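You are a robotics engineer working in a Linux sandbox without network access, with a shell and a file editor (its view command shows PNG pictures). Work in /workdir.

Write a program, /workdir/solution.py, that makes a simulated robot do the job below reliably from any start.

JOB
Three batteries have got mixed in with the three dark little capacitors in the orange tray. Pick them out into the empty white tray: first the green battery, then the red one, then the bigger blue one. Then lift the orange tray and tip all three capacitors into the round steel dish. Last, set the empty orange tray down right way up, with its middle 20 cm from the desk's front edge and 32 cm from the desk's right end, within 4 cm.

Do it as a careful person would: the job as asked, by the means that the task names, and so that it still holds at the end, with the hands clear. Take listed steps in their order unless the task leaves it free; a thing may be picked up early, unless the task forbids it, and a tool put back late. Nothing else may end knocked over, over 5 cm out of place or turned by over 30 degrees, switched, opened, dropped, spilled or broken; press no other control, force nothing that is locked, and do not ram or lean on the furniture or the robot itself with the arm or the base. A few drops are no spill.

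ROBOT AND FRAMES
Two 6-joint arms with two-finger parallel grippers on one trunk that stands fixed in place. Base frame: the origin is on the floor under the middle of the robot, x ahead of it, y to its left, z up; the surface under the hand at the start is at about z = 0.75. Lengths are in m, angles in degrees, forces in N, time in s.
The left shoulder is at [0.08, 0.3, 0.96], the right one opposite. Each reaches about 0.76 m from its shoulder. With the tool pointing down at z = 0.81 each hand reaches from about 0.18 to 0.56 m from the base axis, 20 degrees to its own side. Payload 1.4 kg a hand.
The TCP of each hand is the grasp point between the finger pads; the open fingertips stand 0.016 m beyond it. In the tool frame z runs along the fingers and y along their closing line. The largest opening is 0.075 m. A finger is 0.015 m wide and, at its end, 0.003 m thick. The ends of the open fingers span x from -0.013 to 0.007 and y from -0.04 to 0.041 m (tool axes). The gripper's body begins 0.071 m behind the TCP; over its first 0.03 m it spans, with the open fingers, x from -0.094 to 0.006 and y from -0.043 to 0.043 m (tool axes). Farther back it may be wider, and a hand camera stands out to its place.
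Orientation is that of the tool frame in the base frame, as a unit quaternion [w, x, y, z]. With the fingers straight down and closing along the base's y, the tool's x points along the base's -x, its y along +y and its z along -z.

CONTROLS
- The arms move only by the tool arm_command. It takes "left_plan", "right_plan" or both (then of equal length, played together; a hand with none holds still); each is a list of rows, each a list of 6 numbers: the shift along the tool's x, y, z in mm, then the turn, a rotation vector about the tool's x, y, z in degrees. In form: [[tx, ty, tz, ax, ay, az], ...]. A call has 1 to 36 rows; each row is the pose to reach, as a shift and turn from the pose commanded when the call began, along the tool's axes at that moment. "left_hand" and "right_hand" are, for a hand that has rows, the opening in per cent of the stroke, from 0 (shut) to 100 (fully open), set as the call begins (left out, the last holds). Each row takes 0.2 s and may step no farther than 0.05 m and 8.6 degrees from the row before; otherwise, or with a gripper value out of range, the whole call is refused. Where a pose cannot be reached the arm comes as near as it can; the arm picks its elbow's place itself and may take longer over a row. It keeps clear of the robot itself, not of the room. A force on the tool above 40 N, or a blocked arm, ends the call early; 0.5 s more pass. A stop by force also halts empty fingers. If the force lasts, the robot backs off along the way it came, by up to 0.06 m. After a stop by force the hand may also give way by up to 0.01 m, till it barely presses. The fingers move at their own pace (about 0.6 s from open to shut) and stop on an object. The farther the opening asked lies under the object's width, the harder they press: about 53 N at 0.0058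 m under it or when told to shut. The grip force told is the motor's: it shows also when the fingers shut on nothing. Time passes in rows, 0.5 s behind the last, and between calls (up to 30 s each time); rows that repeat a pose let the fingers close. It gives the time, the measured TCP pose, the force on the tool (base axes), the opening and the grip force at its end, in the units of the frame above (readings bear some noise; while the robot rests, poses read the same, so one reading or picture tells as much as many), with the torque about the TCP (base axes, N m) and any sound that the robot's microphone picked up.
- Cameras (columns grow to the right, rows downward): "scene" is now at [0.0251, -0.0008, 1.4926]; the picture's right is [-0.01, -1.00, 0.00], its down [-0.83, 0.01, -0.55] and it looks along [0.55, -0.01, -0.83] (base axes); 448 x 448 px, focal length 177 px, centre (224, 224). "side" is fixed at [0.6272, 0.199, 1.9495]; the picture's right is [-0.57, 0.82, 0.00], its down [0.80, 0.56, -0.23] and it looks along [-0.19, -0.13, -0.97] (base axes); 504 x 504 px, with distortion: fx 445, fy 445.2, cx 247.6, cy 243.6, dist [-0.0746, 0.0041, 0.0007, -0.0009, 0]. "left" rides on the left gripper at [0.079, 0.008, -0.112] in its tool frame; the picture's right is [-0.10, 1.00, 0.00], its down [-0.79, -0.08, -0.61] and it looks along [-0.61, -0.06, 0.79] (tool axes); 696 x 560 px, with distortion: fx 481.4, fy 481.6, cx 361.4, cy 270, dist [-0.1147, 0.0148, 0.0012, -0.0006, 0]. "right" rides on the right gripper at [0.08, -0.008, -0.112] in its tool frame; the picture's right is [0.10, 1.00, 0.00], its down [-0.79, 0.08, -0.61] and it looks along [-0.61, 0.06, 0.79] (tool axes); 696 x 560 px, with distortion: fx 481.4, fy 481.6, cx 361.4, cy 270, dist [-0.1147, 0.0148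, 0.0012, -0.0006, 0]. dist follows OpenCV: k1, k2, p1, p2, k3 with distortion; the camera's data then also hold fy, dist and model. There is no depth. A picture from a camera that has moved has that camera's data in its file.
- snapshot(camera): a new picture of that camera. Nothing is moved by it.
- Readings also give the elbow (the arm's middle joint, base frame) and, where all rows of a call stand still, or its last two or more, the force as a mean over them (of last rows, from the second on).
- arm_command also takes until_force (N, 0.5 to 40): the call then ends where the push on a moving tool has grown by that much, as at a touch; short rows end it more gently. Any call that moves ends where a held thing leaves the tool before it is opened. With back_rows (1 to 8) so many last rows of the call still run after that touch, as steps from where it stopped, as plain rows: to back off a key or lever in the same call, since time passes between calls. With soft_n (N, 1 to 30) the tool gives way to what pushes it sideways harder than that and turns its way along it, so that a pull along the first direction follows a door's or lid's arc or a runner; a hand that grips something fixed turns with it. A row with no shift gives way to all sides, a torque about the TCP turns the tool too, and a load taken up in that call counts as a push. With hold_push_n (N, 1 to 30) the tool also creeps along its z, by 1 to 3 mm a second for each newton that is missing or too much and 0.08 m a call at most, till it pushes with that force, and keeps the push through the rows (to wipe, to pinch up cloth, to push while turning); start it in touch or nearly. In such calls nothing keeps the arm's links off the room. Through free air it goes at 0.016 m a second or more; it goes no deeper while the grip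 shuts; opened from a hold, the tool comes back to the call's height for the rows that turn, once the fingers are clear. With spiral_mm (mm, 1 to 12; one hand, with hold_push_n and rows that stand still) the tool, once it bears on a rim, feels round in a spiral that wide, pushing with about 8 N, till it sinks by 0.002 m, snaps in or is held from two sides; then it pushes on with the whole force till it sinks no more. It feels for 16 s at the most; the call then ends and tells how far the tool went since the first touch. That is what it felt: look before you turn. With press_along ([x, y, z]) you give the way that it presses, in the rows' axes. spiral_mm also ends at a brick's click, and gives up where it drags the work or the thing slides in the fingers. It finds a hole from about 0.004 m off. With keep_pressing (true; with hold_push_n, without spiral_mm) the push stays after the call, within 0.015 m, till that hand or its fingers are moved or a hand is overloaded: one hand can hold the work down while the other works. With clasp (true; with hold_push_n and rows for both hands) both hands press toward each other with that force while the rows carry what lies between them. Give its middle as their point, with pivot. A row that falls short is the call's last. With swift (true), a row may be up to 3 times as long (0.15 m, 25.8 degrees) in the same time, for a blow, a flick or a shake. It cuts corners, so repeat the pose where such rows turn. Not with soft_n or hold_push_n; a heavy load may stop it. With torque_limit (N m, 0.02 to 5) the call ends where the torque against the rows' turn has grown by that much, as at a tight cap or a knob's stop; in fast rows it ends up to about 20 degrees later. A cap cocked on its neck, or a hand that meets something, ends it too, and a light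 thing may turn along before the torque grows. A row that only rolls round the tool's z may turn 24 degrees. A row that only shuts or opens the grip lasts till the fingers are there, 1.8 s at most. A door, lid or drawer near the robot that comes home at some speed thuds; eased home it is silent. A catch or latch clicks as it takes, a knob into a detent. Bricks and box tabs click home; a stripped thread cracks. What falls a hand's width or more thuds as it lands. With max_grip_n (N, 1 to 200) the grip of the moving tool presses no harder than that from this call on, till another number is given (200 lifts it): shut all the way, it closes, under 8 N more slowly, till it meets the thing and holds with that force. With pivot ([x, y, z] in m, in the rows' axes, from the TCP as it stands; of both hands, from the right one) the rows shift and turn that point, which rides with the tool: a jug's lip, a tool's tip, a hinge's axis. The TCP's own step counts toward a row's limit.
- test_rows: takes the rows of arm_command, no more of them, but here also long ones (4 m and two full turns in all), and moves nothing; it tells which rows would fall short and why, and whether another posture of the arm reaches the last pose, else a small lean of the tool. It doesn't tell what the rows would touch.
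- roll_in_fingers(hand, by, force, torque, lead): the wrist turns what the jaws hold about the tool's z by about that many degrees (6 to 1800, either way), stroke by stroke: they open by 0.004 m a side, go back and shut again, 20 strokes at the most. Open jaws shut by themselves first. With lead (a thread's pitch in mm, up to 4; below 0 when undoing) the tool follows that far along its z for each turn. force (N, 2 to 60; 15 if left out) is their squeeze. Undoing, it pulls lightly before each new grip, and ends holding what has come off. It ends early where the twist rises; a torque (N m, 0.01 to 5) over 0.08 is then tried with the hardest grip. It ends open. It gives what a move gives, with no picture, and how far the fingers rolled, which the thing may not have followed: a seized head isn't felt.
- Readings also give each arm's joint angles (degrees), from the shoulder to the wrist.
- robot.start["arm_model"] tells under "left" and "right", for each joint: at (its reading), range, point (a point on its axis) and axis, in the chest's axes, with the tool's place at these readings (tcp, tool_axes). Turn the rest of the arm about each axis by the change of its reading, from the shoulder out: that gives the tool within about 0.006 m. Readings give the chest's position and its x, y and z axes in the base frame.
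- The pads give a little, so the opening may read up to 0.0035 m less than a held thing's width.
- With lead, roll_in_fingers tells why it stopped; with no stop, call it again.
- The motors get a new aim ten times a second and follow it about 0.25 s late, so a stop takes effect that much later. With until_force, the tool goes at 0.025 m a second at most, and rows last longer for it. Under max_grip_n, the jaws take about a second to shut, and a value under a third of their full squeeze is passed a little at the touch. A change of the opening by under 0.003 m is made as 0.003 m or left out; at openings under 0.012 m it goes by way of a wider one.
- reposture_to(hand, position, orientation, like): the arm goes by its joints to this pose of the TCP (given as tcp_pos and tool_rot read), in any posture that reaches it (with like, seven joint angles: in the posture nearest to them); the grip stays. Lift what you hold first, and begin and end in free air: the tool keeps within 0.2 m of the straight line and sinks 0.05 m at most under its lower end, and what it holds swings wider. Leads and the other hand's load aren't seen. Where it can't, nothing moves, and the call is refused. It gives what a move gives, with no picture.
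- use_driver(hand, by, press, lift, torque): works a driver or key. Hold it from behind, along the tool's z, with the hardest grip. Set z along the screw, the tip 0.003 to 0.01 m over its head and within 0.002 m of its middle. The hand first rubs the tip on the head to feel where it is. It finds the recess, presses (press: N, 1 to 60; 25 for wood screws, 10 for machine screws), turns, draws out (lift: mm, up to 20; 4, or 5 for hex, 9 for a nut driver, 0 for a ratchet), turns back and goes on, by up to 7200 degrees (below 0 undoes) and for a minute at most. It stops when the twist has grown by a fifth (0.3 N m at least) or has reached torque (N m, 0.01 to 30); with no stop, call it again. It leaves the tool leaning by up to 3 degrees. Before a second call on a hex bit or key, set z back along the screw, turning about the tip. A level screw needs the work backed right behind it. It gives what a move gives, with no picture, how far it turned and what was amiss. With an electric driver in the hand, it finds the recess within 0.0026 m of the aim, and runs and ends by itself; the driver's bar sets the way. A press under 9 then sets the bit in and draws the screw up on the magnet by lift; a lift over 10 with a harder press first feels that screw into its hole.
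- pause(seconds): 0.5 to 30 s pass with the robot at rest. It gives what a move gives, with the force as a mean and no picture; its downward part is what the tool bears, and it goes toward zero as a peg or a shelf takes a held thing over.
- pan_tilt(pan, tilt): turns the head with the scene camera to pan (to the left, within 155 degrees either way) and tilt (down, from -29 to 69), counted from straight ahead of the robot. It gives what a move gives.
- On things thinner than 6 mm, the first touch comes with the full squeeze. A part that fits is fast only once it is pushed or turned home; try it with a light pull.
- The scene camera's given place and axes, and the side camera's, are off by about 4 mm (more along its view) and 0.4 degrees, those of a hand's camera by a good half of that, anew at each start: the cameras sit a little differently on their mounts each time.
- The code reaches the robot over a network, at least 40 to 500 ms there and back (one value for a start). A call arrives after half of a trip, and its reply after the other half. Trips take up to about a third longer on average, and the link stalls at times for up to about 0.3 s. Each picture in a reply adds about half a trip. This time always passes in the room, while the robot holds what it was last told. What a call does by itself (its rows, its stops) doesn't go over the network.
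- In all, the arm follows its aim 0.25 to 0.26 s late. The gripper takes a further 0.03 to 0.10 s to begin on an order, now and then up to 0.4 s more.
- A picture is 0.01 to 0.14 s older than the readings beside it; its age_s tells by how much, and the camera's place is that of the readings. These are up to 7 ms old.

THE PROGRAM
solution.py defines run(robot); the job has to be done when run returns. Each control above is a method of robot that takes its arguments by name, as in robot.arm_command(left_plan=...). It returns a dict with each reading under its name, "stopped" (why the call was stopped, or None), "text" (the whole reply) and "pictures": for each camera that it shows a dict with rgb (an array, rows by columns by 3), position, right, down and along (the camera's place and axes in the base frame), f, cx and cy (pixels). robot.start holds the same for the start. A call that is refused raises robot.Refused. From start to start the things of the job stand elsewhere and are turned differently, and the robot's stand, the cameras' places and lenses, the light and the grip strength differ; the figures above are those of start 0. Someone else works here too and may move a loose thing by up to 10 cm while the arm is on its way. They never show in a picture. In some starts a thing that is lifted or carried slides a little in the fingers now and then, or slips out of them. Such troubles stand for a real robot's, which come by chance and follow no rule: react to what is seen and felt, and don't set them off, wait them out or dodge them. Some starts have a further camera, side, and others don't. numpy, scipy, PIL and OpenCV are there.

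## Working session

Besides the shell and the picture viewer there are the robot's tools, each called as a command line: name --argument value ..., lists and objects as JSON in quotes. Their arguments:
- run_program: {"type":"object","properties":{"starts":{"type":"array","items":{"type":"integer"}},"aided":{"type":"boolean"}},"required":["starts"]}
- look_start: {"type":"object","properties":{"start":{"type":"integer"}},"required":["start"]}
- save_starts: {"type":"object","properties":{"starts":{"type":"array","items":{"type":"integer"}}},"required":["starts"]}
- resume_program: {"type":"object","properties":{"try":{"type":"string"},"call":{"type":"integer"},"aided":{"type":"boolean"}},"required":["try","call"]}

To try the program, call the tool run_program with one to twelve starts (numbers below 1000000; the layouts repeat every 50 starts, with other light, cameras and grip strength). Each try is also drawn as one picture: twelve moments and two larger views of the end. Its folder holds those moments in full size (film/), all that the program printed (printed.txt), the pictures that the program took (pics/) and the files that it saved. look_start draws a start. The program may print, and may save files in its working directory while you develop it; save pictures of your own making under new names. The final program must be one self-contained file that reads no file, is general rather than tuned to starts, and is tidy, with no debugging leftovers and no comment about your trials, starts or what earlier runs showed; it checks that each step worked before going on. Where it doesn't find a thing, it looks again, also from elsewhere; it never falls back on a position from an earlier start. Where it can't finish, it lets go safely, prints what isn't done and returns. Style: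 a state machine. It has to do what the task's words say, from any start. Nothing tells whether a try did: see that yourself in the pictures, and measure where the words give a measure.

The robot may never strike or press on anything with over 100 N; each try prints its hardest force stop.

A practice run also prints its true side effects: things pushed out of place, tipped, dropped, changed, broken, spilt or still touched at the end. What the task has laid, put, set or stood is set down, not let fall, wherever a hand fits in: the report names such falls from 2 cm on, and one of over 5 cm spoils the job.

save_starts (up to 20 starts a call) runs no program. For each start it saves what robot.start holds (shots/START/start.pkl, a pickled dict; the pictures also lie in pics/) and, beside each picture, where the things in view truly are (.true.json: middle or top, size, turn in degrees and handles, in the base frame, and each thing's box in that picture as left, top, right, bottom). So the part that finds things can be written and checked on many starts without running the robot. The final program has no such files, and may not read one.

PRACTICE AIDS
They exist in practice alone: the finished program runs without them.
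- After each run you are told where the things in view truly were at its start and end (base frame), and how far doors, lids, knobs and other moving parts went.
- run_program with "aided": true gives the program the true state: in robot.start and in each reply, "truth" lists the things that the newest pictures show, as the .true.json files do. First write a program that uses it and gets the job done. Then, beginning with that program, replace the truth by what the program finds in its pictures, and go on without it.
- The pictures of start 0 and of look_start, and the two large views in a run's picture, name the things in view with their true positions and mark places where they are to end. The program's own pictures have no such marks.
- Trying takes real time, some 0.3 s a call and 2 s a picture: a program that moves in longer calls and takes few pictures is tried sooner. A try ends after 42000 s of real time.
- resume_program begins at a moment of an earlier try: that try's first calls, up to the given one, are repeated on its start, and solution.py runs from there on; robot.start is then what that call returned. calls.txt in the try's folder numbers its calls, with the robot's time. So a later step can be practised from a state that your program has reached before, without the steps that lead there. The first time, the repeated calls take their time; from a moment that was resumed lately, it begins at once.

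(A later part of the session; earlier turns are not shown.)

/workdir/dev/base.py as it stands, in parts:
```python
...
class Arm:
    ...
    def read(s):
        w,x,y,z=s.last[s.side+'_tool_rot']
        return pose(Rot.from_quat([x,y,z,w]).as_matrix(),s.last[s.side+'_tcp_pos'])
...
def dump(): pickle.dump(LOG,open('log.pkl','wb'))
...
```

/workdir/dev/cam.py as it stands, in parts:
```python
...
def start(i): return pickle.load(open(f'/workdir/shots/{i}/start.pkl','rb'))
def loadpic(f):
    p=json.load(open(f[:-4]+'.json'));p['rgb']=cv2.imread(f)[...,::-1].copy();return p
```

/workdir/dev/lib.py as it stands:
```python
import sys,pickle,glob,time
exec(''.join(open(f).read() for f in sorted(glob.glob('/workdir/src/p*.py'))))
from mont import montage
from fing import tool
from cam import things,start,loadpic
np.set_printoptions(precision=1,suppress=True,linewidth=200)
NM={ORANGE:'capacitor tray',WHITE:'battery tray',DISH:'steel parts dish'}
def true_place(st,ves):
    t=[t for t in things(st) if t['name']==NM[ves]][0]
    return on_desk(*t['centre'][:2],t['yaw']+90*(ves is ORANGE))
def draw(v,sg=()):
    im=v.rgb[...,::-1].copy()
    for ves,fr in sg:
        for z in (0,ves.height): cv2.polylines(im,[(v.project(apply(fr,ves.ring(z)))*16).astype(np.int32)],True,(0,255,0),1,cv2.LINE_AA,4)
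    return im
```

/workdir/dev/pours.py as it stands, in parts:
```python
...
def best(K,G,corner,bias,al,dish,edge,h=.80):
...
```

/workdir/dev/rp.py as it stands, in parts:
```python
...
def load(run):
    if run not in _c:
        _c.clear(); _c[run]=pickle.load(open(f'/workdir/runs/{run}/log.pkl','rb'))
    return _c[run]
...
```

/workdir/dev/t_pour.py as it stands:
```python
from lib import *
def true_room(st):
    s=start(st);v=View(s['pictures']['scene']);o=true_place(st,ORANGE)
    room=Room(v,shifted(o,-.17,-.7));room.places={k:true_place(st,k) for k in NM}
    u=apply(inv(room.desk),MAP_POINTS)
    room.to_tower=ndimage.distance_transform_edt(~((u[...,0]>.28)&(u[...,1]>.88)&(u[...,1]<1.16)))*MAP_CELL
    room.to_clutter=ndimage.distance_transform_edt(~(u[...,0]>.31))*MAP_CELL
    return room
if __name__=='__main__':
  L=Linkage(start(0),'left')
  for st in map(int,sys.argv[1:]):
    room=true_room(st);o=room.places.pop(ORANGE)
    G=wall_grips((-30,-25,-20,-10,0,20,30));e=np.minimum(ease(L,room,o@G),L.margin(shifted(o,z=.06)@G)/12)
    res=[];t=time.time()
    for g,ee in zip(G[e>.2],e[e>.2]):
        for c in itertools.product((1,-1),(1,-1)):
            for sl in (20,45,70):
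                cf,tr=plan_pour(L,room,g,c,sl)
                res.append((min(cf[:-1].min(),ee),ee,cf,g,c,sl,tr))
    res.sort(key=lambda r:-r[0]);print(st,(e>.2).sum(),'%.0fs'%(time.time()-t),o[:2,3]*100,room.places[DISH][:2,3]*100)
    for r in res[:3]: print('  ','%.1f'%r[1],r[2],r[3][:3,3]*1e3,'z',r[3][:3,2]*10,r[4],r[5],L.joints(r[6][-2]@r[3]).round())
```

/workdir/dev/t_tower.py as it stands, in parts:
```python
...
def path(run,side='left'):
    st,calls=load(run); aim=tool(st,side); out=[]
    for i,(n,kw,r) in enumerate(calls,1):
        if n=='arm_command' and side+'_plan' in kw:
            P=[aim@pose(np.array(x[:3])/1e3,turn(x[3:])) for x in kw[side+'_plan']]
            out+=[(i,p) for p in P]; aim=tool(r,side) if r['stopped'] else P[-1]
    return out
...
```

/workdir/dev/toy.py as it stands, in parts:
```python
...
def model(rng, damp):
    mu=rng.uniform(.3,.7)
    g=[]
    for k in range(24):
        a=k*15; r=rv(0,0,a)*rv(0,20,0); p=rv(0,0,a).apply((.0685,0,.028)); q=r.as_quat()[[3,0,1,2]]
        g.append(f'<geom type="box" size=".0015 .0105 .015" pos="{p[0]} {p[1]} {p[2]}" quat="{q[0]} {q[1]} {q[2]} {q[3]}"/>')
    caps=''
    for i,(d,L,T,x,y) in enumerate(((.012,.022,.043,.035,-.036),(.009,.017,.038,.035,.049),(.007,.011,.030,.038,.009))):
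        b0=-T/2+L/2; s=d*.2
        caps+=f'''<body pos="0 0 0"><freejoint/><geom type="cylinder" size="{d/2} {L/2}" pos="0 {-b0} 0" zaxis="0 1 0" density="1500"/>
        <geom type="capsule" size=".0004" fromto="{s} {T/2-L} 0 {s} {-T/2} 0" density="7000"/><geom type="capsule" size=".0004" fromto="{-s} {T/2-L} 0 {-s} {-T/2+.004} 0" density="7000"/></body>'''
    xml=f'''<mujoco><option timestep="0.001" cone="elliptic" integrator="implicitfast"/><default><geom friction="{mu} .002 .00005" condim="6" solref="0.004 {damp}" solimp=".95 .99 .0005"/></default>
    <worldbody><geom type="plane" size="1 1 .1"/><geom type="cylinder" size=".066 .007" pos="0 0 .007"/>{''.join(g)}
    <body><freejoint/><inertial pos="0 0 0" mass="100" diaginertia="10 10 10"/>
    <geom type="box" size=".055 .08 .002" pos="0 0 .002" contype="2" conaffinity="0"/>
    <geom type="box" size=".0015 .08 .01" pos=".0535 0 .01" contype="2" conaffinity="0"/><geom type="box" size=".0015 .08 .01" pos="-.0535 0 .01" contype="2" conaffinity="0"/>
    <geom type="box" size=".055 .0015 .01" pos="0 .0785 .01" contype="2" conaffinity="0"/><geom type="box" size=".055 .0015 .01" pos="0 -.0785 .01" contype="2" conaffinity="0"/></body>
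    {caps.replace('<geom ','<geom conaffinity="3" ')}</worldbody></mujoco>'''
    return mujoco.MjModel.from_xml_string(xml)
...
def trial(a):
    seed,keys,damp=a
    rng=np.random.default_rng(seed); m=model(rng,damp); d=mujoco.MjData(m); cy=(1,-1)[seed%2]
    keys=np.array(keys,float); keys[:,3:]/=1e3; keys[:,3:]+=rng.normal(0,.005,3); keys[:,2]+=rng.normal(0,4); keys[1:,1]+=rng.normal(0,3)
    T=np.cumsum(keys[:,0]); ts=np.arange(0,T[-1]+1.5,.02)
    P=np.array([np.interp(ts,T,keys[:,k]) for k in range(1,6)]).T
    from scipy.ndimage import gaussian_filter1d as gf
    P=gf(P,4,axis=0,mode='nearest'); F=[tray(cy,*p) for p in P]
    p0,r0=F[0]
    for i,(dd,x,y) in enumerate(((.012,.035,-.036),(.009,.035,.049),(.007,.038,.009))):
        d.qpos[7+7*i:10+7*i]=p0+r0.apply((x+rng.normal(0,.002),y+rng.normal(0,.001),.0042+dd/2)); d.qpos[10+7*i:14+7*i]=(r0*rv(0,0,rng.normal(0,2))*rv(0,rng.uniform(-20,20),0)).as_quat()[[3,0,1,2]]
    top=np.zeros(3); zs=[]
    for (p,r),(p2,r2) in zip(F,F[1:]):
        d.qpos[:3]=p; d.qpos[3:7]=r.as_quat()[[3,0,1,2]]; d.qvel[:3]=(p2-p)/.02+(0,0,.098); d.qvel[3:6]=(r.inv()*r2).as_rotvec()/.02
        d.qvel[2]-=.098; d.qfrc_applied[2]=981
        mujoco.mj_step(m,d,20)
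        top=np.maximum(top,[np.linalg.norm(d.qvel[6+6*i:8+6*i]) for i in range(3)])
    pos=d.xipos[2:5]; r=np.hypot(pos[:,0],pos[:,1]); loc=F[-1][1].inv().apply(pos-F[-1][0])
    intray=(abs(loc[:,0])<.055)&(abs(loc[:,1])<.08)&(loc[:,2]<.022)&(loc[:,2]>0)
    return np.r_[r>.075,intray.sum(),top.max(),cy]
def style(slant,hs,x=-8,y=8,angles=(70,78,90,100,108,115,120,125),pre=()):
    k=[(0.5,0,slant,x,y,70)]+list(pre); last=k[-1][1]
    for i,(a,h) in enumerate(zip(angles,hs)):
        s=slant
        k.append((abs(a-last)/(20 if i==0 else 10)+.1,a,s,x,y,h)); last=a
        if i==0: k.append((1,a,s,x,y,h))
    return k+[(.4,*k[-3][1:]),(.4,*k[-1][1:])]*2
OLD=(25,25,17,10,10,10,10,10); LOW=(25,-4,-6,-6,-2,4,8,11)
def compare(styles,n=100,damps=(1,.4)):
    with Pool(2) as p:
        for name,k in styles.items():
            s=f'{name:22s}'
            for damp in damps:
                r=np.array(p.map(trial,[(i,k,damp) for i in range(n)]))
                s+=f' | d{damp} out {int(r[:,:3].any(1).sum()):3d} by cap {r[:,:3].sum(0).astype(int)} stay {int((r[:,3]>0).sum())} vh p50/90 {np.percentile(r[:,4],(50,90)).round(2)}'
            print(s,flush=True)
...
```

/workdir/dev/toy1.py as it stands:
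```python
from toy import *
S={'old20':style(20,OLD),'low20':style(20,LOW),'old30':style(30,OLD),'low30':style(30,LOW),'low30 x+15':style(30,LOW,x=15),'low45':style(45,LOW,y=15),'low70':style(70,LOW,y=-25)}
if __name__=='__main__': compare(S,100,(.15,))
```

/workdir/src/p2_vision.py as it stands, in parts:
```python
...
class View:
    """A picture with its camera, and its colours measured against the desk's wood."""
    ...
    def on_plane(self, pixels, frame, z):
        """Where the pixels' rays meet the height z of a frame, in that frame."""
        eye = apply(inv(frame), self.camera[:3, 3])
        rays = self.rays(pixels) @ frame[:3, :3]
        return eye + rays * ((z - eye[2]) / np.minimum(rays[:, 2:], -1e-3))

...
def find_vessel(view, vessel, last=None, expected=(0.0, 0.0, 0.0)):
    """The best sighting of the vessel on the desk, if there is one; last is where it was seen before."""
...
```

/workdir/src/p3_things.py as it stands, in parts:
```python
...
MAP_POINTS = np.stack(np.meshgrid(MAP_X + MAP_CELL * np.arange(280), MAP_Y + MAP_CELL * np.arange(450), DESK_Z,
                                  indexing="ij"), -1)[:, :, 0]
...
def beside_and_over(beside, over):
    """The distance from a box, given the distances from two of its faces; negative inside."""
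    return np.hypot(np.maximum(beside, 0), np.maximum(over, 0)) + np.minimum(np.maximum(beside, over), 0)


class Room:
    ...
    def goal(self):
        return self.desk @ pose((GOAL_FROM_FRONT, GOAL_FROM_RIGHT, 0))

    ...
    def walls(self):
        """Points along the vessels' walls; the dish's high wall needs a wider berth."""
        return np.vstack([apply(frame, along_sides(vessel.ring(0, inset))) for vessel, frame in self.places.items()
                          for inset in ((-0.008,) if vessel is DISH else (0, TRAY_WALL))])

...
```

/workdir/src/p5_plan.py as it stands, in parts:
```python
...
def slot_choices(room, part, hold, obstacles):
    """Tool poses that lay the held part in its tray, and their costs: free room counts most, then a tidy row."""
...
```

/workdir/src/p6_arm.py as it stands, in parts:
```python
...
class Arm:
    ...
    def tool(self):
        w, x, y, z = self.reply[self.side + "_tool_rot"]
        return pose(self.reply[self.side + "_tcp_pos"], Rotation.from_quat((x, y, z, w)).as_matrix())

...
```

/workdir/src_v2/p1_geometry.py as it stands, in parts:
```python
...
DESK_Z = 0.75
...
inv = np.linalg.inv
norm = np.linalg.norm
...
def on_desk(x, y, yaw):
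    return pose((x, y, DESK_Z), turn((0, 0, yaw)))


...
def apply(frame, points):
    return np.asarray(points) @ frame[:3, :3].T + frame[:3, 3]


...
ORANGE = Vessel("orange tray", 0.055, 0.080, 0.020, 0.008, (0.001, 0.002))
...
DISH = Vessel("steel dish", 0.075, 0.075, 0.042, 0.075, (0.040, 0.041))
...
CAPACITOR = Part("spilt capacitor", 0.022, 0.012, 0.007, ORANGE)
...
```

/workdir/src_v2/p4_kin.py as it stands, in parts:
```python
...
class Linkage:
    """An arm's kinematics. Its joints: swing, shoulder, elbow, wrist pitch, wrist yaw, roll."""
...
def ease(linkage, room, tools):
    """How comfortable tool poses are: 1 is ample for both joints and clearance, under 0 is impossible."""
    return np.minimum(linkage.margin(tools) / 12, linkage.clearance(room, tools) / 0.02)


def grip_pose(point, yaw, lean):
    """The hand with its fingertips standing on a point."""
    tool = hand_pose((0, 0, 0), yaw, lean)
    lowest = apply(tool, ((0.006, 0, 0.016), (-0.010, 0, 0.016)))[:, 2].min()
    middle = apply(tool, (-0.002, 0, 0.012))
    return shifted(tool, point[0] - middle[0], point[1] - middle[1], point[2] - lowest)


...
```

```bash
cd /workdir/dev && rm -f MUJOCO_LOG.TXT && python3 - <<'E'
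s=open('toy.py').read()
s=s.replace('solref="0.004 {damp}"','solref="{max(.004,.0022/damp)} {damp}"')
s=s.replace("top=np.zeros(3); zs=[]","top=np.zeros(3); wall=0")
s=s.replace("    pos=d.xipos[2:5]; r=","        q=d.xipos[2:5]; rr=np.hypot(q[:,0],q[:,1]); far=(rr>.052)&(np.linalg.norm(d.qvel[6:].reshape(3,6)[:,:3],axis=1)>.15)&((r.inv().apply(q-p))[:,2]>.025)\n        if far.any(): wall=max(wall,q[far,2].max())\n    pos=d.xipos[2:5]; r=")
s=s.replace("top.max(),cy]","top.max(),cy,wall*1e3]")
s=s.replace("{np.percentile(r[:,4],(50,90)).round(2)}'","{np.percentile(r[:,4],(50,90)).round(2)} wall p50/80/95 {np.percentile(r[:,6],(50,80,95)).round()}'")
open('toy.py','w').write(s)
E
sed -i 's/compare(S,100,(.15,))/compare(S,100,(.25,))/' toy1.py; timeout 570 python3 toy1.py 2>&1 | grep -v '^$' | head -12
```

```text
old20                  | d0.25 out   4 by cap [1 2 2] stay 0 vh p50/90 [0.64 0.97] wall p50/80/95 [19. 36. 55.]
low20                  | d0.25 out   3 by cap [2 0 1] stay 0 vh p50/90 [0.53 0.81] wall p50/80/95 [ 0. 25. 43.]
old30                  | d0.25 out   7 by cap [3 3 3] stay 0 vh p50/90 [0.59 0.93] wall p50/80/95 [22. 42. 67.]
low30                  | d0.25 out   2 by cap [1 1 0] stay 0 vh p50/90 [0.46 0.69] wall p50/80/95 [ 0. 25. 39.]
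low30 x+15             | d0.25 out   5 by cap [1 2 3] stay 0 vh p50/90 [0.48 0.83] wall p50/80/95 [28. 38. 97.]
```

```bash
cd /workdir/dev && cat > toy1.py <<'E'
from toy import *
sw=lambda t,a,b:[(t/20,t,a,-8,-8,60),(abs(b-a)/20,t,b,-8,-8,60)]
S={'old20 y-8':style(20,OLD,y=-8),'low20 y-8':style(20,LOW,y=-8),'low30 y0':style(30,LOW,y=0),'low30 x-22':style(30,LOW,x=-22,y=0),
 'swing45 old':style(20,OLD,y=-8,pre=sw(45,-25,20)),'swing45 low':style(20,LOW,y=-8,pre=sw(45,-25,20)),'swing55 low':style(20,LOW,y=-8,pre=sw(55,-20,20)),
 'low45':style(45,LOW,y=15),'low70':style(70,LOW,y=35),'slant5 old':style(5,OLD,y=-30),'slant-20 low':style(-20,LOW,y=-8)}
del S['slant-20 low']
if __name__=='__main__': compare(S,300,(.25,))
E
nohup python3 toy1.py > toy1.out 2>&1 &
sleep 5; cat /workdir/dev/faults.py
```

```text
# fault injection for practice only
def experiment(robot):
    dish=[t for t in robot.start['truth'] if t['name']=='steel parts dish'][0]['centre']
    mode=min(MODES.items(),key=lambda kv:norm(np.array(kv[0])-dish[:2]))[1]
    print('FAULT',mode); dbg('FAULT',mode)
    kind,*args=mode.split(','); done=[]
    global plan_pour
    if kind=='left':      # first pour stops early
        real=Job.pour; rp=plan_pour
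        def pour(self):
            global plan_pour
            if not done:
                done.append(1); n=int(args[0])
                plan_pour=lambda *a:(lambda w,t:(w,[t[0],t[0]]+t[:n]))(*rp(*a))
            try: return real(self)
            finally: plan_pour=rp
        Job.pour=pour
    if kind=='spill':     # first pour is beside the dish
        real=Job.pour; rp=plan_pour
        def pour(self):
            global plan_pour
            if not done:
                done.append(1); dx,dy=float(args[0]),float(args[1])
                plan_pour=lambda *a:(lambda w,t:(w,[shifted(x,dx,dy) for x in t]))(*rp(*a))
            try: return real(self)
            finally: plan_pour=rp
        Job.pour=pour
    if kind=='drop':      # a battery falls part way to the white tray
        real=Job.place_part
        def place(self):
            if not done and self.part.name[0]==args[0]:
                done.append(1); arm=self.arm; f=float(args[1])
                d=(self.room.places[WHITE]-arm.aim)[:2,3]*f
                arm.move(shifted(arm.aim,*d)); arm.set_fingers(0.03); arm.set_fingers(0)
            return real(self)
        Job.place_part=place
    if kind=='tray':      # the full tray falls on its way
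        real=Job.pour
        def pour(self):
            if not done:
                done.append(1); arm=self.arm
                arm.move(shifted(arm.aim,*map(float,args))); arm.set_fingers(0.03); arm.set_fingers(0)
            return real(self)
        Job.pour=pour
    if kind=='lean':      # the tray is let fall with its middle at a place near the dish; state; dx, dy from the dish
        name=args[0]; real=getattr(Job,name)
        def fall(self):
            if not done and (name=='pour' or self.emptied and self.arm is getattr(self,args[3])):
                done.append(1); arm=self.arm
                tray=arm.aim@inv(self.hold); d=self.room.places[DISH][:2,3]+(float(args[1]),float(args[2]))
                if name=='pour' or args[3]=='right':
                    spot=on_desk(*d,yaw_of(tray))
                else: spot=on_desk(*d,yaw_of(self.taken_at@inv(self.hold)))
                arm.travel(self.room,shifted(spot@self.hold,z=0.075),tray_load(self.hold)); arm.set_fingers(0.03); arm.set_fingers(0)
                raise Trouble('injected fall')
            return real(self)
        setattr(Job,name,fall)
    if kind=='giveup':    # a state always fails
        def fail(self): raise Trouble('injected')
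        setattr(Job,args[0],fail)
    _run(robot)
def _wall(robot,which,along):
    job=Job(robot); job.survey(); arm=job.arm; part={'g':GREEN,'b':BLUE}[which]; sgn=1 if which=='g' else -1
    job.part=part; job.locate_battery()
    T=job.room.places[ORANGE]; T=T@pose(rotation=turn((0,0,180*(abs(yaw_of(T))>90))))
    f=job.lying[part]; g=shifted(grip_pose(f[:3,3],0,20),y=-sgn*0.017)
    arm.travel(job.room,shifted(g,z=.03),opening=0.0); arm.touch_down(g,0.002); arm.come_free()
    d=0.077-part.diameter-0.004-sgn*(g[1,3]-T[1,3])+0.001
    arm.move(shifted(arm.aim,y=sgn*d),step=0.002); arm.move(shifted(arm.aim,y=-sgn*.005)); arm.rise(.05)
    dbg('PUSHED')
    for k in range(4):
        try:
            job.survey(); job.locate_battery(); job.pick_part(); print('picked at try',k+1); return
        except Trouble as t:
            print(t); dbg('TROUBLE',t); job.recover()
_exp=experiment
def experiment(robot):
    dish=[t for t in robot.start['truth'] if t['name']=='steel parts dish'][0]['centre']
    mode=min(MODES.items(),key=lambda kv:norm(np.array(kv[0])-dish[:2]))[1].split(',')
    return _wall(robot,mode[1],0) if mode[0]=='wall' else _exp(robot)
```

```bash
cd /workdir && ls runs | wc -l; ls runs/025_start124 runs/025_start124/pics | tr '\n' ' ' | cut -c1-1500; echo; tail -45 runs/025_start124/calls.txt | cut -c1-110; cat dev/cam.py | head -40; cat dev/rp.py; cat dev/mont.py
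```

```text
127
runs/025_start124: calls.txt film film.png pics printed.txt solution.py  runs/025_start124/pics: 000_left.json 000_left.png 000_right.json 000_right.png 000_scene.json 000_scene.png 000_side.json 000_side.png 004_scene.json 004_scene.png 006_left.json 006_left.png 009_left.json 009_left.png 022_left.json 022_left.png 024_left.json 024_left.png 032_left.json 032_left.png 034_left.json 034_left.png 037_left.json 037_left.png 050_left.json 050_left.png 052_left.json 052_left.png 060_left.json 060_left.png 062_left.json 062_left.png 065_left.json 065_left.png 067_left.json 067_left.png 083_left.json 083_left.png 085_left.json 085_left.png 093_left.json 093_left.png 095_left.json 095_left.png 098_left.json 098_left.png 100_left.json 100_left.png 111_left.json 111_left.png 112_scene.json 112_scene.png 116_scene.json 116_scene.png 123_left.json 123_left.png 131_left.json 131_left.png 133_left.json 133_left.png 135_scene.json 135_scene.png 137_right.json 137_right.png 139_right.json 139_right.png 142_right.json 142_right.png 151_right.json 151_right.png 153_right.json 153_right.png 161_right.json 161_right.png 164_scene.json 164_scene.png 

92 124.6 s snapshot
93 132.9 s arm_command
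94 134.0 s arm_command
95 134.1 s snapshot
96 139.7 s arm_command
97 142.2 s arm_command
98 144.6 s arm_command
99 154.0 s arm_command
100 154.2 s snapshot
101 155.8 s arm_command
102 157.6 s arm_command
103 158.7 s arm_command
104 160.3 s arm_command
105 162.0 s arm_command
106 163.5 s arm_command
107 163.7 s snapshot
108 166.3 s arm_command
109 166.4 s snapshot
110 170.6 s arm_command
111 170.7 s snapshot
112 176.2 s arm_command
113 176.3 s snapshot
114 178.1 s arm_command
115 178.3 s snapshot
116 181.7 s arm_command
117 181.8 s snapshot
118 183.9 s arm_command
119 185.8 s arm_command
120 186.9 s arm_command
121 187.9 s arm_command
122 189.0 s arm_command
123 190.7 s arm_command
124 192.3 s arm_command
125 192.5 s snapshot
126 198.4 s arm_command
127 198.6 s snapshot
128 200.4 s arm_command
129 202.2 s arm_command
130 203.3 s arm_command
131 205.0 s arm_command
132 206.7 s arm_command
133 209.1 s arm_command
134 209.2 s snapshot
135 215.2 s arm_command
136 215.3 s snapshot
import numpy as np,cv2,pickle,json,glob
def project(pic,P):
    R=np.array([pic['right'],pic['down'],pic['along']]);q=(np.asarray(P)-pic['position'])@R.T
    x,y=q[...,0]/q[...,2],q[...,1]/q[...,2]
    k1,k2,p1,p2,k3=pic.get('dist',[0]*5)
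    r=x*x+y*y;g=1+k1*r+k2*r*r+k3*r**3
    return np.stack([pic['f']*(x*g+2*p1*x*y+p2*(r+2*x*x))+pic['cx'],pic.get('fy',pic['f'])*(y*g+p1*(r+2*y*y)+2*p2*x*y)+pic['cy']],-1)
def top(pic,x0,x1,y0,y1,z=.75,res=.002):
    X,Y=np.meshgrid(np.arange(x1,x0,-res),np.arange(y1,y0,-res),indexing='ij')
    uv=project(pic,np.stack([X,Y,X*0+z],-1)).astype(np.float32)
    return cv2.remap(np.ascontiguousarray(pic['rgb'][...,::-1]),uv[...,0],uv[...,1],cv2.INTER_CUBIC)
def things(i):
    out=[]
    for f in glob.glob(f'/workdir/shots/{i}/pics/*.true.json'):
        for t in json.load(open(f))['things']:
            t.pop('box',None)
            if t not in out: out.append(t)
    return out
def start(i): return pickle.load(open(f'/workdir/shots/{i}/start.pkl','rb'))
def loadpic(f):
    p=json.load(open(f[:-4]+'.json'));p['rgb']=cv2.imread(f)[...,::-1].copy();return p
from lib import *
import builtins,os,re
builtins.dbg=lambda *a:None
_c={}
def load(run):
    if run not in _c:
        _c.clear(); _c[run]=pickle.load(open(f'/workdir/runs/{run}/log.pkl','rb'))
    return _c[run]
def views(run):
    """call number -> View"""
    st,calls=load(run);last=st;out={};mt={}
    for c in ('left','right'):
        try: mt[c]=find_mount(View(st['pictures'][c],tool(st,c),.075),st[c+'_grip_width'])[1]
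        except Exception: mt[c]=np.zeros(3)
    for i,(name,kw,r) in enumerate(calls,1):
        if name=='snapshot':
            c=kw['camera'];p=r['pictures'][c]
            out[i]=(lambda p=p,c=c,last=last:View(p) if c in('scene','side') else View(p,tool(last,c),last[c+'_grip_width'],mt[c]))
        elif 'left_tcp_pos' in r: last=r
    return out
def truth_at(run,i):
    return load(run)[1][i-1][2].get('truth')
def runs(*pre): return [r for r in sorted(os.listdir('/workdir/runs')) if r[:3] in pre and os.path.exists(f'/workdir/runs/{r}/log.pkl')]
import sys,cv2,numpy as np
def montage(ims,cols,out,labels=None,scale=1):
    h=max(i.shape[0] for i in ims); w=max(i.shape[1] for i in ims)
    rows=(len(ims)+cols-1)//cols
    M=np.zeros((rows*h,cols*w,3),np.uint8)
    for k,i in enumerate(ims):
        i=i.copy()
        if labels: cv2.putText(i,str(labels[k]),(5,18),0,0.6,(0,255,255),2)
        M[k//cols*h:k//cols*h+i.shape[0],k%cols*w:k%cols*w+i.shape[1]]=i
    if scale!=1: M=cv2.resize(M,None,fx=scale,fy=scale,interpolation=cv2.INTER_AREA if scale<1 else cv2.INTER_CUBIC)
    cv2.imwrite(out,M)
if __name__=='__main__':
    out,cols,scale=sys.argv[1],int(sys.argv[2]),float(sys.argv[3])
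    fs=sys.argv[4:]
    montage([cv2.imread(f) for f in fs],cols,out,[f.replace('/pics','').replace('.png','')[-26:] for f in fs],scale)
```

```bash
cd /workdir && cat src/p2*
```

```text
# ---------------------------------------------------------------- pictures

FINGER_PARTS = (  # convex parts of a finger in the tool frame, y counted outward from its pad
    np.array([(0.006, 0, 0.0145), (0.006, 0.003, 0.0145), (0.007, 0.006, -0.009), (0.007, 0, -0.009),
              (-0.010, 0, 0.0145), (-0.025, 0, -0.009)]),
    np.array([(0.007, 0, -0.008), (0.007, 0.006, -0.008), (0.012, 0.024, -0.058), (0.012, 0.024, -0.072),
              (-0.025, 0, -0.008), (-0.085, 0, -0.071), (-0.020, 0.024, -0.080)]))
GRIPPER_FACE = np.array([(x, y, z) for y in np.linspace(-0.06, 0.06, 7) for x, z in ((-0.015, -0.068), (0.006, -0.1))])


class View:
    """A picture with its camera, and its colours measured against the desk's wood."""

    def __init__(self, picture, tool=None, opening=0.0, mount=(0, 0, 0)):
        self.rgb = np.asarray(picture["rgb"])
        self.focal = picture["f"]
        self.matrix = np.array([[picture["f"], 0, picture["cx"]],
                                [0, picture.get("fy", picture["f"]), picture["cy"]], [0, 0, 1]], float)
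        self.matrix[:2, 2] -= 0.5  # from pixel corners to pixel centres
        self.dist = np.array(picture.get("dist", np.zeros(5)), float)
        axes = np.array([picture["right"], picture["down"], picture["along"]], float).T
        self.camera = pose(picture["position"], Rotation.from_matrix(axes).as_matrix())
        self.tool = tool
        if tool is not None:
            self.camera[:3, 3] += tool[:3, :3] @ mount
        self.free = np.ones(self.rgb.shape[:2], bool) if tool is None else ~self.gripper_mask(opening)

        image = cv2.GaussianBlur(self.rgb.astype(np.float32), (0, 0), 0.4 if tool is None else 1.0)
        logs = np.log(image + 4)
        red, blue = logs[..., 0] - logs[..., 1], logs[..., 2] - logs[..., 1]
        self.glare = image[..., 0] > 247
        wood = (image[..., 1] > 70) & ~self.glare & self.free & (abs(red - 0.1) < 0.18) & (abs(blue + 0.31) < 0.13)
        if tool is None:
            wood &= image[..., 1] > 120
        tones = [np.median(v[wood]) for v in (red, blue, image[..., 1])] if wood.sum() > 300 else (0.11, -0.3, 160)
        self.red, self.blue, self.light = red - tones[0], blue - tones[1], image[..., 1] / tones[2]
        self.wood = self.free & (self.light > 0.17) & (abs(self.red) < 0.2) & (abs(self.blue + 0.03) < 0.2)

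    def gripper_mask(self, opening):
        parts = [(part + (0, opening / 2, 0)) * (1, side, 1) for part in FINGER_PARTS for side in (1, -1)]
        mask = np.zeros(self.rgb.shape[:2], np.uint8)
        for part in parts + [GRIPPER_FACE]:
            cv2.fillConvexPoly(mask, cv2.convexHull(self.project(apply(self.tool, part)).astype(np.int32)), 1)
        return grown(mask, 10)

    def project(self, points):
        local = apply(inv(self.camera), points)
        flat = local[..., :2] / np.maximum(local[..., 2:], 1e-3)
        square = np.minimum((flat ** 2).sum(-1, keepdims=True), 1.5)
        flat = flat * (1 + self.dist[0] * square + self.dist[1] * square ** 2)
        return np.clip(flat * self.matrix.diagonal()[:2] + self.matrix[:2, 2], -2e4, 2e4)

    def rays(self, pixels):
        flat = cv2.undistortPoints(np.asarray(pixels, float).reshape(-1, 1, 2), self.matrix, self.dist)[:, 0]
        rays = np.c_[flat, np.ones(len(flat))] @ self.camera[:3, :3].T
        return rays / norm(rays, axis=1, keepdims=True)

    def on_plane(self, pixels, frame, z):
        """Where the pixels' rays meet the height z of a frame, in that frame."""
        eye = apply(inv(frame), self.camera[:3, 3])
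        rays = self.rays(pixels) @ frame[:3, :3]
        return eye + rays * ((z - eye[2]) / np.minimum(rays[:, 2:], -1e-3))

    def sample(self, image, pixels):
        """The image's values at the pixels; 0 outside the picture."""
        pixels = np.asarray(pixels)
        return ndimage.map_coordinates(image, (pixels[..., 1], pixels[..., 0]), order=0, mode="constant")

    def region(self, points):
        """The mask of the convex hull of points in space."""
        mask = np.zeros(self.free.shape, np.uint8)
        cv2.fillConvexPoly(mask, cv2.convexHull(self.project(points).round().astype(np.int32)), 1)
        return mask > 0

    def colour_of(self, vessel):
        if vessel is ORANGE:
            return self.free & (self.red > 0.22) & (self.blue < 0.25) & (self.light > 0.04)
        grey = self.free & (self.blue < 0.5) & (abs(self.red + 0.1) < 0.17)
        if vessel is WHITE:
            return grey & (self.blue > 0.13) & (self.light > 0.17) & ~self.glare
        grey &= self.blue > 0.17
        if self.tool is None:
            washed_out_wood = self.glare & (self.rgb[..., 2] < 245) & (self.blue < 0.24)
            grey = (grey & ~washed_out_wood) | (self.free & (self.light < 0.5) & (self.red < 0.1) & (self.blue > 0.06))
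        return grey & (self.light > 0.05)


def disc(radius):
    return cv2.getStructuringElement(cv2.MORPH_ELLIPSE, (2 * radius + 1, 2 * radius + 1))


def grown(mask, radius):
    return cv2.dilate(mask.astype(np.uint8), disc(radius)) > 0


def opened(mask, radius):
    return cv2.morphologyEx(mask.astype(np.uint8), cv2.MORPH_OPEN, disc(radius)) > 0


def blobs(mask, least):
    """The masks of the connected parts with at least so many pixels, largest first."""
    count, labels, stats, _ = cv2.connectedComponentsWithStats(mask.astype(np.uint8), connectivity=4)
    order = sorted(range(1, count), key=lambda label: -stats[label, cv2.CC_STAT_AREA])
    return [labels == label for label in order if stats[label, cv2.CC_STAT_AREA] >= least]


def pixels_of(mask, most=2000):
    pixels = np.argwhere(mask)[:, ::-1].astype(float)
    return pixels[::1 + len(pixels) // most]


def find_mount(view, opening):
    """How clearly the open fingertips show, and how far they show the camera to be off its mount (tool axes)."""
    image = np.log(cv2.GaussianBlur(view.rgb.max(2).astype(np.float32), (0, 0), 0.8) + 10)
    tips, seen, contrasts = [], [], []
    for side in (1, -1):
        finger = apply(view.tool, (FINGER_PARTS[0] + (0, opening / 2, 0)) * (1, side, 1))
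        tips.append(finger[:2].mean(0))
        pixel = view.project(tips[-1])
        left, top = (pixel - (60, 45)).astype(int)
        window = np.s_[top:top + 120, left:left + 120]
        shape = view.region(finger)[window].astype(np.float32)
        edges = (cv2.GaussianBlur(shape, (0, 0), 2.0) - shape)[25:95, 25:95]
        match = cv2.matchTemplate(image[window], edges, cv2.TM_CCOEFF) / abs(edges).sum()
        _, contrast, _, shift = cv2.minMaxLoc(match)
        seen.append(pixel + shift - 25)
        contrasts.append(contrast)
    error = least_squares(lambda trial: (view.project(tips - trial) - seen).ravel(), np.zeros(3), x_scale=1e-3).x
    return min(contrasts) * (norm(error) < 0.012), error @ view.tool[:3, :3]


def outline_of(view, blob, background):
    """The points of a convex thing's outline that have the background behind them."""
    contour = max(cv2.findContours(blob.astype(np.uint8), cv2.RETR_EXTERNAL, cv2.CHAIN_APPROX_NONE)[0], key=len)
    points = contour[:, 0].astype(float)
    along = np.roll(points, -3, 0) - np.roll(points, 3, 0)
    outward = along[:, ::-1] * (-1, 1) / np.maximum(norm(along, axis=1, keepdims=True), 1e-6)
    reach = 2 if view.tool is None else 4
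    keep = view.sample(background & ~blob, points + reach * outward) & view.sample(view.free, points + 2 * outward)
    hull = cv2.convexHull(contour)
    keep &= np.array([cv2.pointPolygonTest(hull, tuple(point), True) < 6 for point in points])
    points = (points + 0.5 * outward)[keep]
    return points[::1 + len(points) // 250]


# ---------------------------------------------------------------- finding the trays and the dish

@dataclass
class Sighting:
    """A vessel in one view. drift takes poses on the level desk to what the arm's readings call them."""
    level: np.ndarray
    drift: np.ndarray
    errors: np.ndarray
    score: float
    doubt: float

    @property
    def frame(self):
        return self.drift @ self.level


def drift_about(point, tilt_x, tilt_y, rise):
    rotation = turn((tilt_x, tilt_y, 0))
    return pose(point - rotation @ point + (0, 0, rise), rotation)


def silhouette_points(vessel, bottom):
    return np.vstack([vessel.ring(bottom), vessel.ring(vessel.height - 0.0008)])


def off_silhouette(points, frame, eye, rays):
    """The angle by which each ray passes outside the silhouette of a convex shape."""
    eye, rays = apply(inv(frame), eye), rays @ frame[:3, :3]
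    spokes = points - eye
    flat = spokes[:, :2] / np.maximum(-spokes[:, 2:], 1e-3)
    hull = spokes[cv2.convexHull(flat.astype(np.float32), returnPoints=False)[:, 0]]
    normals = np.cross(hull, np.roll(hull, -1, 0))
    normals /= np.maximum(norm(normals, axis=1, keepdims=True), 1e-12)
    return (rays @ normals.T).max(1)


def softened(misses, softness):
    """Residuals that give little weight to outliers."""
    return np.sign(misses) * softness * np.sqrt(np.log1p((misses / softness) ** 2))


def fit_vessel(view, vessel, blob, last, expected):
    """Fits the vessel's place and the hand's tilt and height errors (expected beforehand) to a blob's outline."""
    outline = outline_of(view, blob, view.wood)
    if len(outline) < 25:
        return None
    rays, eye = view.rays(outline), view.camera[:3, 3]
    widest, narrowest = (silhouette_points(vessel, bottom) for bottom in vessel.fading)
    by_hand = view.tool is not None
    pivot = view.tool[:3, 3] if by_hand else eye
    spread = np.array((1.5, 1.5, 0.004) if by_hand else (0.01, 0.01, 1e-4))
    flat = view.on_plane(pixels_of(blob), drift_about(pivot, *expected), DESK_Z + vessel.height / 2)[:, :2]
    (x, y), _, yaw = cv2.minAreaRect(flat.astype(np.float32))
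    noise = 1.5 if by_hand else 0.9
    weight = min(1.0, np.sqrt(40 / len(rays)))

    def misses(values):
        frame = drift_about(pivot, *values[3:]) @ on_desk(*values[:3])
        outside, inside = (off_silhouette(points, frame, eye, rays) for points in (widest, narrowest))
        return (np.maximum(outside, 0) + np.minimum(inside, 0) + 0.05 * (outside + inside)) * view.focal / noise

    def residuals(values, softness):
        return np.r_[weight * softened(misses(values), softness), (values[3:] - expected) / spread,
                     (values[:3] - (x, y, yaw)) / (0.2, 0.2, 1000)]

    def solve(values, softness):
        return least_squares(residuals, values, args=(softness,), x_scale=(0.01, 0.01, 3, 2, 2, 0.005),
                             method="lm", max_nfev=150, xtol=1e-4, ftol=1e-4)

    def cost(result):
        turned = last is not None and vessel is not DISH and abs(wrap(result.x[2] - yaw_of(last), 180)) > 45
        return result.cost + 4 * turned

    guesses = [(x, y, yaw + extra) for extra in ((0,) if vessel is DISH else (0, 90))]
    guesses += [] if last is None else [(*last[:2, 3], yaw_of(last))]
    best = min((solve(solve(np.r_[guess, expected], 8.0).x, 1.0) for guess in guesses), key=cost)
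    level, drift = on_desk(*best.x[:3]), drift_about(pivot, *best.x[3:])
    shape = view.region(apply(drift @ level, narrowest)) & view.free
    filled = ndimage.binary_fill_holes(blob)
    score = min((abs(misses(best.x)) < 2.5).mean(), (shape & filled).sum() / max(shape.sum(), 1))
    if (abs(best.x[3:] - expected) > (7, 7, 0.02)).any():
        score = 0.0
    variance = inv(best.jac.T @ best.jac + 1e-9 * np.eye(6)).diagonal()
    return Sighting(level, drift, best.x[3:], score, np.sqrt(variance[0] + variance[1]))


def find_vessel(view, vessel, last=None, expected=(0.0, 0.0, 0.0)):
    """The best sighting of the vessel on the desk, if there is one; last is where it was seen before."""
    expected = np.asarray(expected, float)
    mask = opened(view.colour_of(vessel), 1)
    area = 4 * vessel.half_x * vessel.half_y
    found = []
    for blob in blobs(mask, 150 if view.tool is None else 2500):
        flat = view.on_plane(pixels_of(blob), np.eye(4), DESK_Z + vessel.height)[:, :2]
        if not 0.25 * area < cv2.contourArea(cv2.convexHull(flat.astype(np.float32))) < 3 * area:
            continue
        if abs(flat[:, 1].mean()) > WORK_WIDTH if last is None else norm(flat.mean(0) - last[:2, 3]) > 0.16:
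            continue
        dim, bright = np.percentile(view.light[blob], (15, 85))
        if view.tool is None and vessel is not ORANGE and (bright > 1.8 * dim) != (vessel is DISH):
            continue
        sighting = fit_vessel(view, vessel, blob, last, expected)
        if sighting and sighting.score > 0.6 and sighting.doubt < 0.012:
            found.append(sighting)
    return max(found, key=lambda sighting: sighting.score, default=None)


def fit_loose_tray(view, guess, axes, spread):
    """The orange tray's pose, about spread off a guess in some axes, and the share of its outline that fits."""
    masks = blobs(opened(view.colour_of(ORANGE), 1), 10000)
    outline = outline_of(view, masks[0], view.free) if masks else []
    if len(outline) < 25:
        return guess, 0.0
    rays, points = view.rays(outline), silhouette_points(ORANGE, ORANGE.fading[0])

    def tray(values):
        return axes @ pose(values[:3] * spread[:3], turn(values[3:] * spread[3:])) @ inv(axes) @ guess

    def misses(values):
        return off_silhouette(points, tray(values), view.camera[:3, 3], rays) * view.focal / 1.5

    values = np.zeros(6)
    for softness in (30.0, 6.0, 1.0):
        values = least_squares(lambda trial: np.r_[0.4 * softened(misses(trial), softness), trial], values,
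                               method="lm", max_nfev=200, diff_step=1e-4).x
    dbg("   held", (abs(misses(values)) < 3).mean().round(2), values[:3] * spread[:3] * 1e3, values[3:] * spread[3:])  #D
    return tray(values), (abs(misses(values)) < 3).mean()


def find_held_tray(view, hold):
    """The tool's pose in the frame of the orange tray that it pinches, or None; hold is what it was before."""
    between_pads = (0.01, 0.003, 0.006, 2.0, 12.0, 2.0)
    tray, share = fit_loose_tray(view, view.tool @ inv(hold), view.tool, between_pads)
    return inv(tray) @ view.tool if share > 0.55 else None


def is_level(frame):
    return frame[2, 2] > np.cos(np.radians(8)) and frame[2, 3] < DESK_Z + 0.015


def find_leaning_tray(view, last, errors):
    """A sighting of the orange tray if it rests on something, as it may after a fall; else None."""
    drift = drift_about(view.tool[:3, 3], *errors)
    for tilt in ((0, 0, 0), (15, 0, 0), (-15, 0, 0), (0, 15, 0), (0, -15, 0)):
        guess = drift @ last @ pose(rotation=turn(tilt))
        tray, share = fit_loose_tray(view, guess, guess, (0.03, 0.03, 0.02, 15, 15, 15))
        frame = inv(drift) @ tray
        if share > 0.9 and apply(frame, ORANGE.ring(0))[:, 2].min() > DESK_Z - 0.02:
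            return None if is_level(frame) else Sighting(frame, drift, errors, share, 0.0)
    return None
```

```bash
cd /workdir/dev && cat > dishset.py <<'E'
from rp import *
s0=start(0); v0=View(s0['pictures']['left']); CIT={c:inv(tool(s0,c))@View(s0['pictures'][c]).camera for c in('left','right')}
def hview(f,opening=.075):
    p=loadpic(f); c='left' if 'left' in f else 'right'; return View(p,View(p).camera@inv(CIT[c]),opening)
if __name__=='__main__':
  out=[]
  for r in sorted(os.listdir('/workdir/runs')):
    fs=[f for f in sorted(glob.glob(f'/workdir/runs/{r}/pics/*.png')) if 'side' not in f]
    n=[int(os.path.basename(f)[:3]) for f in fs]
    for i in range(len(fs)-1):
        if 'left' in fs[i] and 'scene' in fs[i+1] and n[i+1]-n[i]>=2 and n[i]>100:
            v=hview(fs[i]); t=v.tool; last=on_desk(*v.on_plane([(350,250)],np.eye(4),DESK_Z)[0,:2],0)
            g=find_vessel(v,DISH,last)
            if g is not None and norm(g.level[:2,3]-last[:2,3])<.07: out.append((fs[i],g))
  pickle.dump([(f,g.frame,g.score,g.doubt) for f,g in out],open('dishset.pkl','wb')); print(len(out))
E
./py dishset.py; cat toy1.out
```

```text
11
```

```bash
cd /workdir/runs && for p in $(ls | cut -c1-3 | sort -u); do echo -n "$p:$(ls -d ${p}_* | wc -l)/$(ls -d ${p}_*/pics 2>/dev/null | wc -l) "; done; echo; ls 025_start125/pics | grep png | tr '\n' ' '; du -sh /workdir/runs; df -h /workdir | tail -1; cd ../dev; python3 -c "
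import pickle
print([x[0][14:] for x in pickle.load(open('dishset.pkl','rb'))])"
```

```text
004:1/1 005:4/4 006:1/1 007:2/2 008:2/2 009:4/4 010:10/10 011:2/2 012:10/10 013:10/10 014:8/8 015:6/6 016:12/12 020:10/10 021:12/12 022:4/4 023:5/5 024:12/12 025:12/12 
000_left.png 000_right.png 000_scene.png 000_side.png 004_scene.png 006_left.png 009_left.png 021_left.png 024_left.png 031_left.png 034_left.png 036_left.png 049_left.png 052_left.png 060_left.png 063_left.png 065_left.png 078_left.png 080_left.png 088_left.png 090_left.png 093_left.png 095_left.png 106_left.png 107_scene.png 110_scene.png 117_left.png 125_left.png 127_left.png 130_scene.png 132_right.png 134_right.png 145_right.png 147_right.png 155_right.png 157_scene.png 6.5G	/workdir/runs
/dev/vda        252G  8.7G   73G  11% /
['020_start48/pics/129_left.png', '020_start49/pics/125_left.png', '021_start61/pics/130_left.png', '021_start62/pics/126_left.png', '021_start64/pics/131_left.png', '021_start64/pics/201_left.png', '024_start100/pics/134_left.png', '024_start107/pics/124_left.png', '025_start124/pics/133_left.png', '025_start127/pics/128_left.png', '025_start127/pics/189_left.png']
```

```bash
cd /workdir/dev && python3 mont.py m1.png 4 0.5 ../runs/025_start125/pics/127_left.png ../runs/025_start124/pics/133_left.png ../runs/025_start127/pics/128_left.png ../runs/025_start127/pics/189_left.png $(for s in 121 122 123 126 128 129 130 131; do ls ../runs/025_start$s/pics/*left.png | tail -1; done); cat toy1.out
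```

```text
(no output)
```

View /workdir/dev/m1.png

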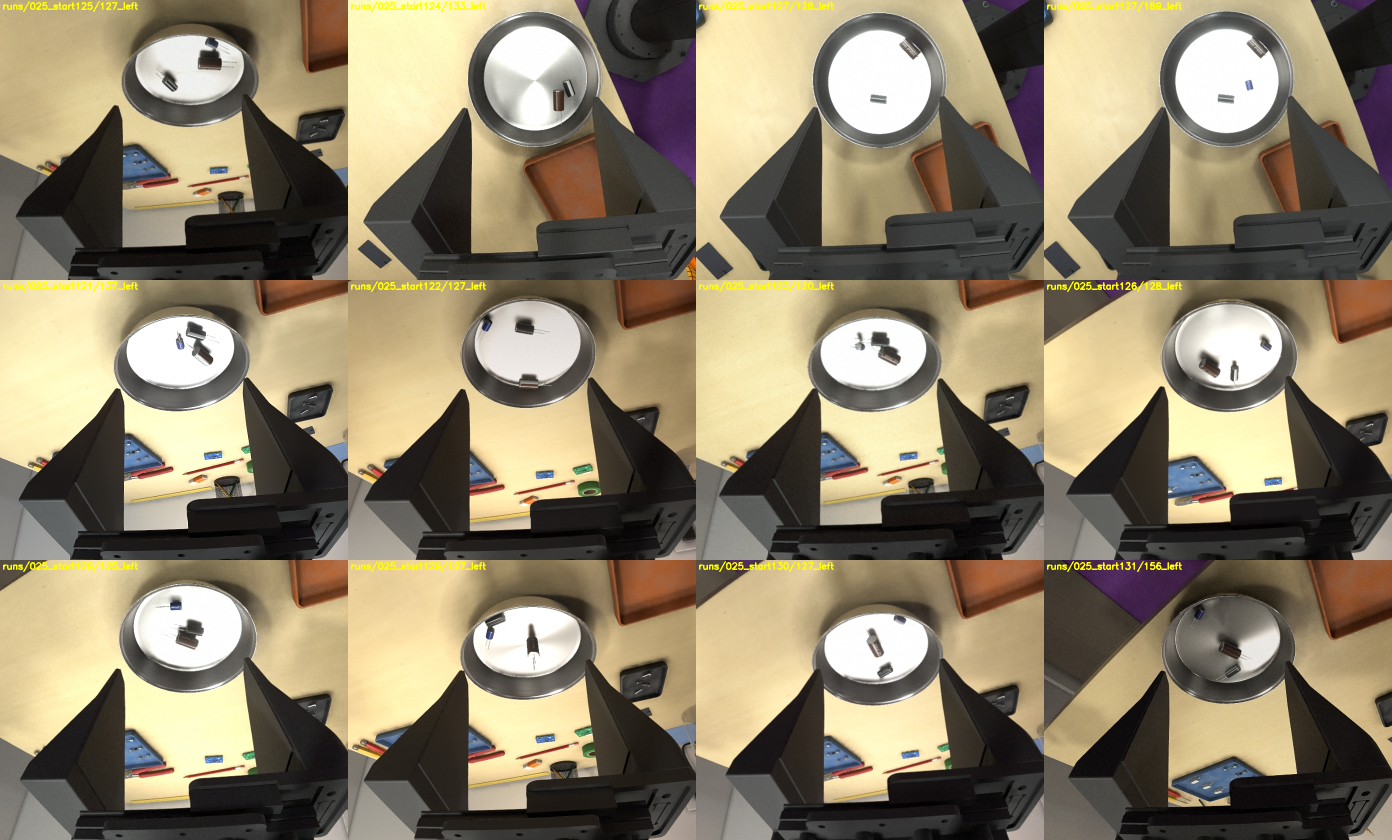

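```bash
cd /workdir/dev && cat > t_stray.py <<'E'
from t_pour import *
rows=[]
for st in range(0,50,2):
    s=start(st); room=true_room(st); u=apply(inv(room.desk),MAP_POINTS)
    room.to_tower=beside_and_over(.275-u[...,0],.882-u[...,1])-.015
    room.places[ORANGE]=room.goal; d=room.places[DISH][:3,3]; res=[]
    for side in ('left','right'):
        L=Linkage(s,side); best=[]
        for lean in (20,35,50):
            tools,c=slot_choices(room,CAPACITOR,grip_pose((0,0,0),0,lean),room.walls()); best.append(ease(L,room,tools[c<np.percentile(c,60)]).max())
        pk=[]
        for dy in (.13,.2):
            pk.append(np.median([ease(L,room,np.array([on_desk(d[0],d[1]+dy,a)@grip_pose((0,0,0),y,l) for y in (0,180) for l in range(0,51,10)])).max() for a in (0,45,90,135)]))
        res+=best+pk
    print(st,(d[:2]*100).round(),(room.goal[:2,3]*100).round(),'L place',np.round(res[:3],1),'pick',np.round(res[3:5],1),'R place',np.round(res[5:8],1),'pick',np.round(res[8:],1))
E
./py t_stray.py; cat toy1.out
```

```text
0 [47.  3.] [ 55. -18.] L place [-3.8 -1.5  0.4] pick [2.8 3.9] R place [3.4 2.3 0.4] pick [ 0.  -2.2]
2 [56. -3.] [ 60. -23.] L place [-7.  -4.3 -2.2] pick [1.9 2.9] R place [3.4 2.3 0.4] pick [-0.9 -2.7]
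4 [ 46. -10.] [ 55. -28.] L place [-7.1 -4.4 -2.2] pick [2.8 3.8] R place [3.4 2.3 0.4] pick [1.8 1.3]
6 [ 65. -10.] [ 60. -28.] L place [-8.7 -5.8 -3.6] pick [-1.3 -0.5] R place [3.4 2.3 0.4] pick [-1.9 -3.7]
8 [49.  1.] [ 60. -18.] L place [-5.4 -2.9 -0.6] pick [2.8 3.8] R place [3.2 2.3 0.4] pick [-0.  -2.1]
10 [46. -4.] [ 55. -23.] L place [-5.4 -2.8  0.1] pick [2.8 4. ] R place [3.4 2.3 0.4] pick [1.  0.4]
12 [42.  2.] [ 50. -18.] L place [-2.4  1.2  0.4] pick [2.8 4. ] R place [3.4 2.3 0.4] pick [ 0.8 -1. ]
14 [44. -4.] [ 55. -23.] L place [-5.4 -2.9 -0.7] pick [2.8 4. ] R place [3.4 2.3 0.4] pick [1.8 1.3]
16 [47. -3.] [ 55. -23.] L place [-5.4 -2.8  0.1] pick [2.8 3.9] R place [3.4 2.3 0.4] pick [0.8 0.2]
18 [56. -2.] [ 60. -23.] L place [-7.  -4.3 -2.2] pick [2.1 3.1] R place [3.4 2.3 0.4] pick [-0.9 -2.6]
20 [ 45. -10.] [ 55. -28.] L place [-7.1 -4.4 -2.2] pick [2.8 3.8] R place [3.4 2.3 0.4] pick [1.8 1.5]
22 [50.  2.] [ 55. -18.] L place [-3.8 -1.5  0.4] pick [2.8 3.8] R place [3.4 2.3 0.4] pick [-0.2 -2.3]
24 [44. -4.] [ 55. -23.] L place [-5.4 -2.9 -0.6] pick [2.8 4. ] R place [3.4 2.3 0.4] pick [1.8 1.2]
26 [46. -6.] [ 55. -23.] L place [-5.4 -2.9 -0.7] pick [2.8 3.9] R place [3.4 2.3 0.4] pick [1.5 0.5]
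28 [49.  2.] [ 55. -18.] L place [-3.8 -1.4  0.4] pick [2.8 3.9] R place [3.4 2.3 0.4] pick [-0.1 -2.2]
30 [50. -4.] [ 55. -23.] L place [-5.4 -2.9  0.1] pick [2.7 3.7] R place [3.4 2.3 0.4] pick [ 0.4 -0.7]
32 [51. -4.] [ 55. -23.] L place [-5.4 -2.8  0.1] pick [2.7 3.5] R place [3.4 2.3 0.4] pick [ 0.2 -1. ]
34 [ 52. -10.] [ 55. -28.] L place [-7.1 -4.4 -2.2] pick [2.5 3.3] R place [3.4 2.3 0.4] pick [0.8 0.4]
36 [ 47. -10.] [ 55. -28.] L place [-7.1 -4.4 -2.2] pick [2.7 3.7] R place [3.4 2.3 0.4] pick [1.8 1.2]
38 [48.  1.] [ 60. -18.] L place [-5.4 -2.9 -0.5] pick [2.8 3.9] R place [3.2 2.3 0.4] pick [ 0.1 -2. ]
40 [56.  2.] [ 60. -18.] L place [-5.4 -2.9  0.3] pick [2.3 3.5] R place [3.2 2.3 0.4] pick [-1.9 -3.8]
42 [45. -9.] [ 55. -28.] L place [-7.1 -4.4 -2.2] pick [2.8 3.9] R place [3.4 2.3 0.4] pick [1.8 1.5]
44 [54. -3.] [ 55. -23.] L place [-5.4 -2.8  0.4] pick [2.3 3.3] R place [3.4 2.3 0.4] pick [-0.5 -2. ]
46 [36. -4.] [ 50. -23.] L place [-4.  -1.6  0.4] pick [2.8 4.2] R place [3.4 2.3 0.4] pick [2.4 2.1]
48 [39. -9.] [ 50. -28.] L place [-5.7 -3.2 -1.4] pick [2.8 4.1] R place [3.4 2.3 0.4] pick [2.5 2.3]
```

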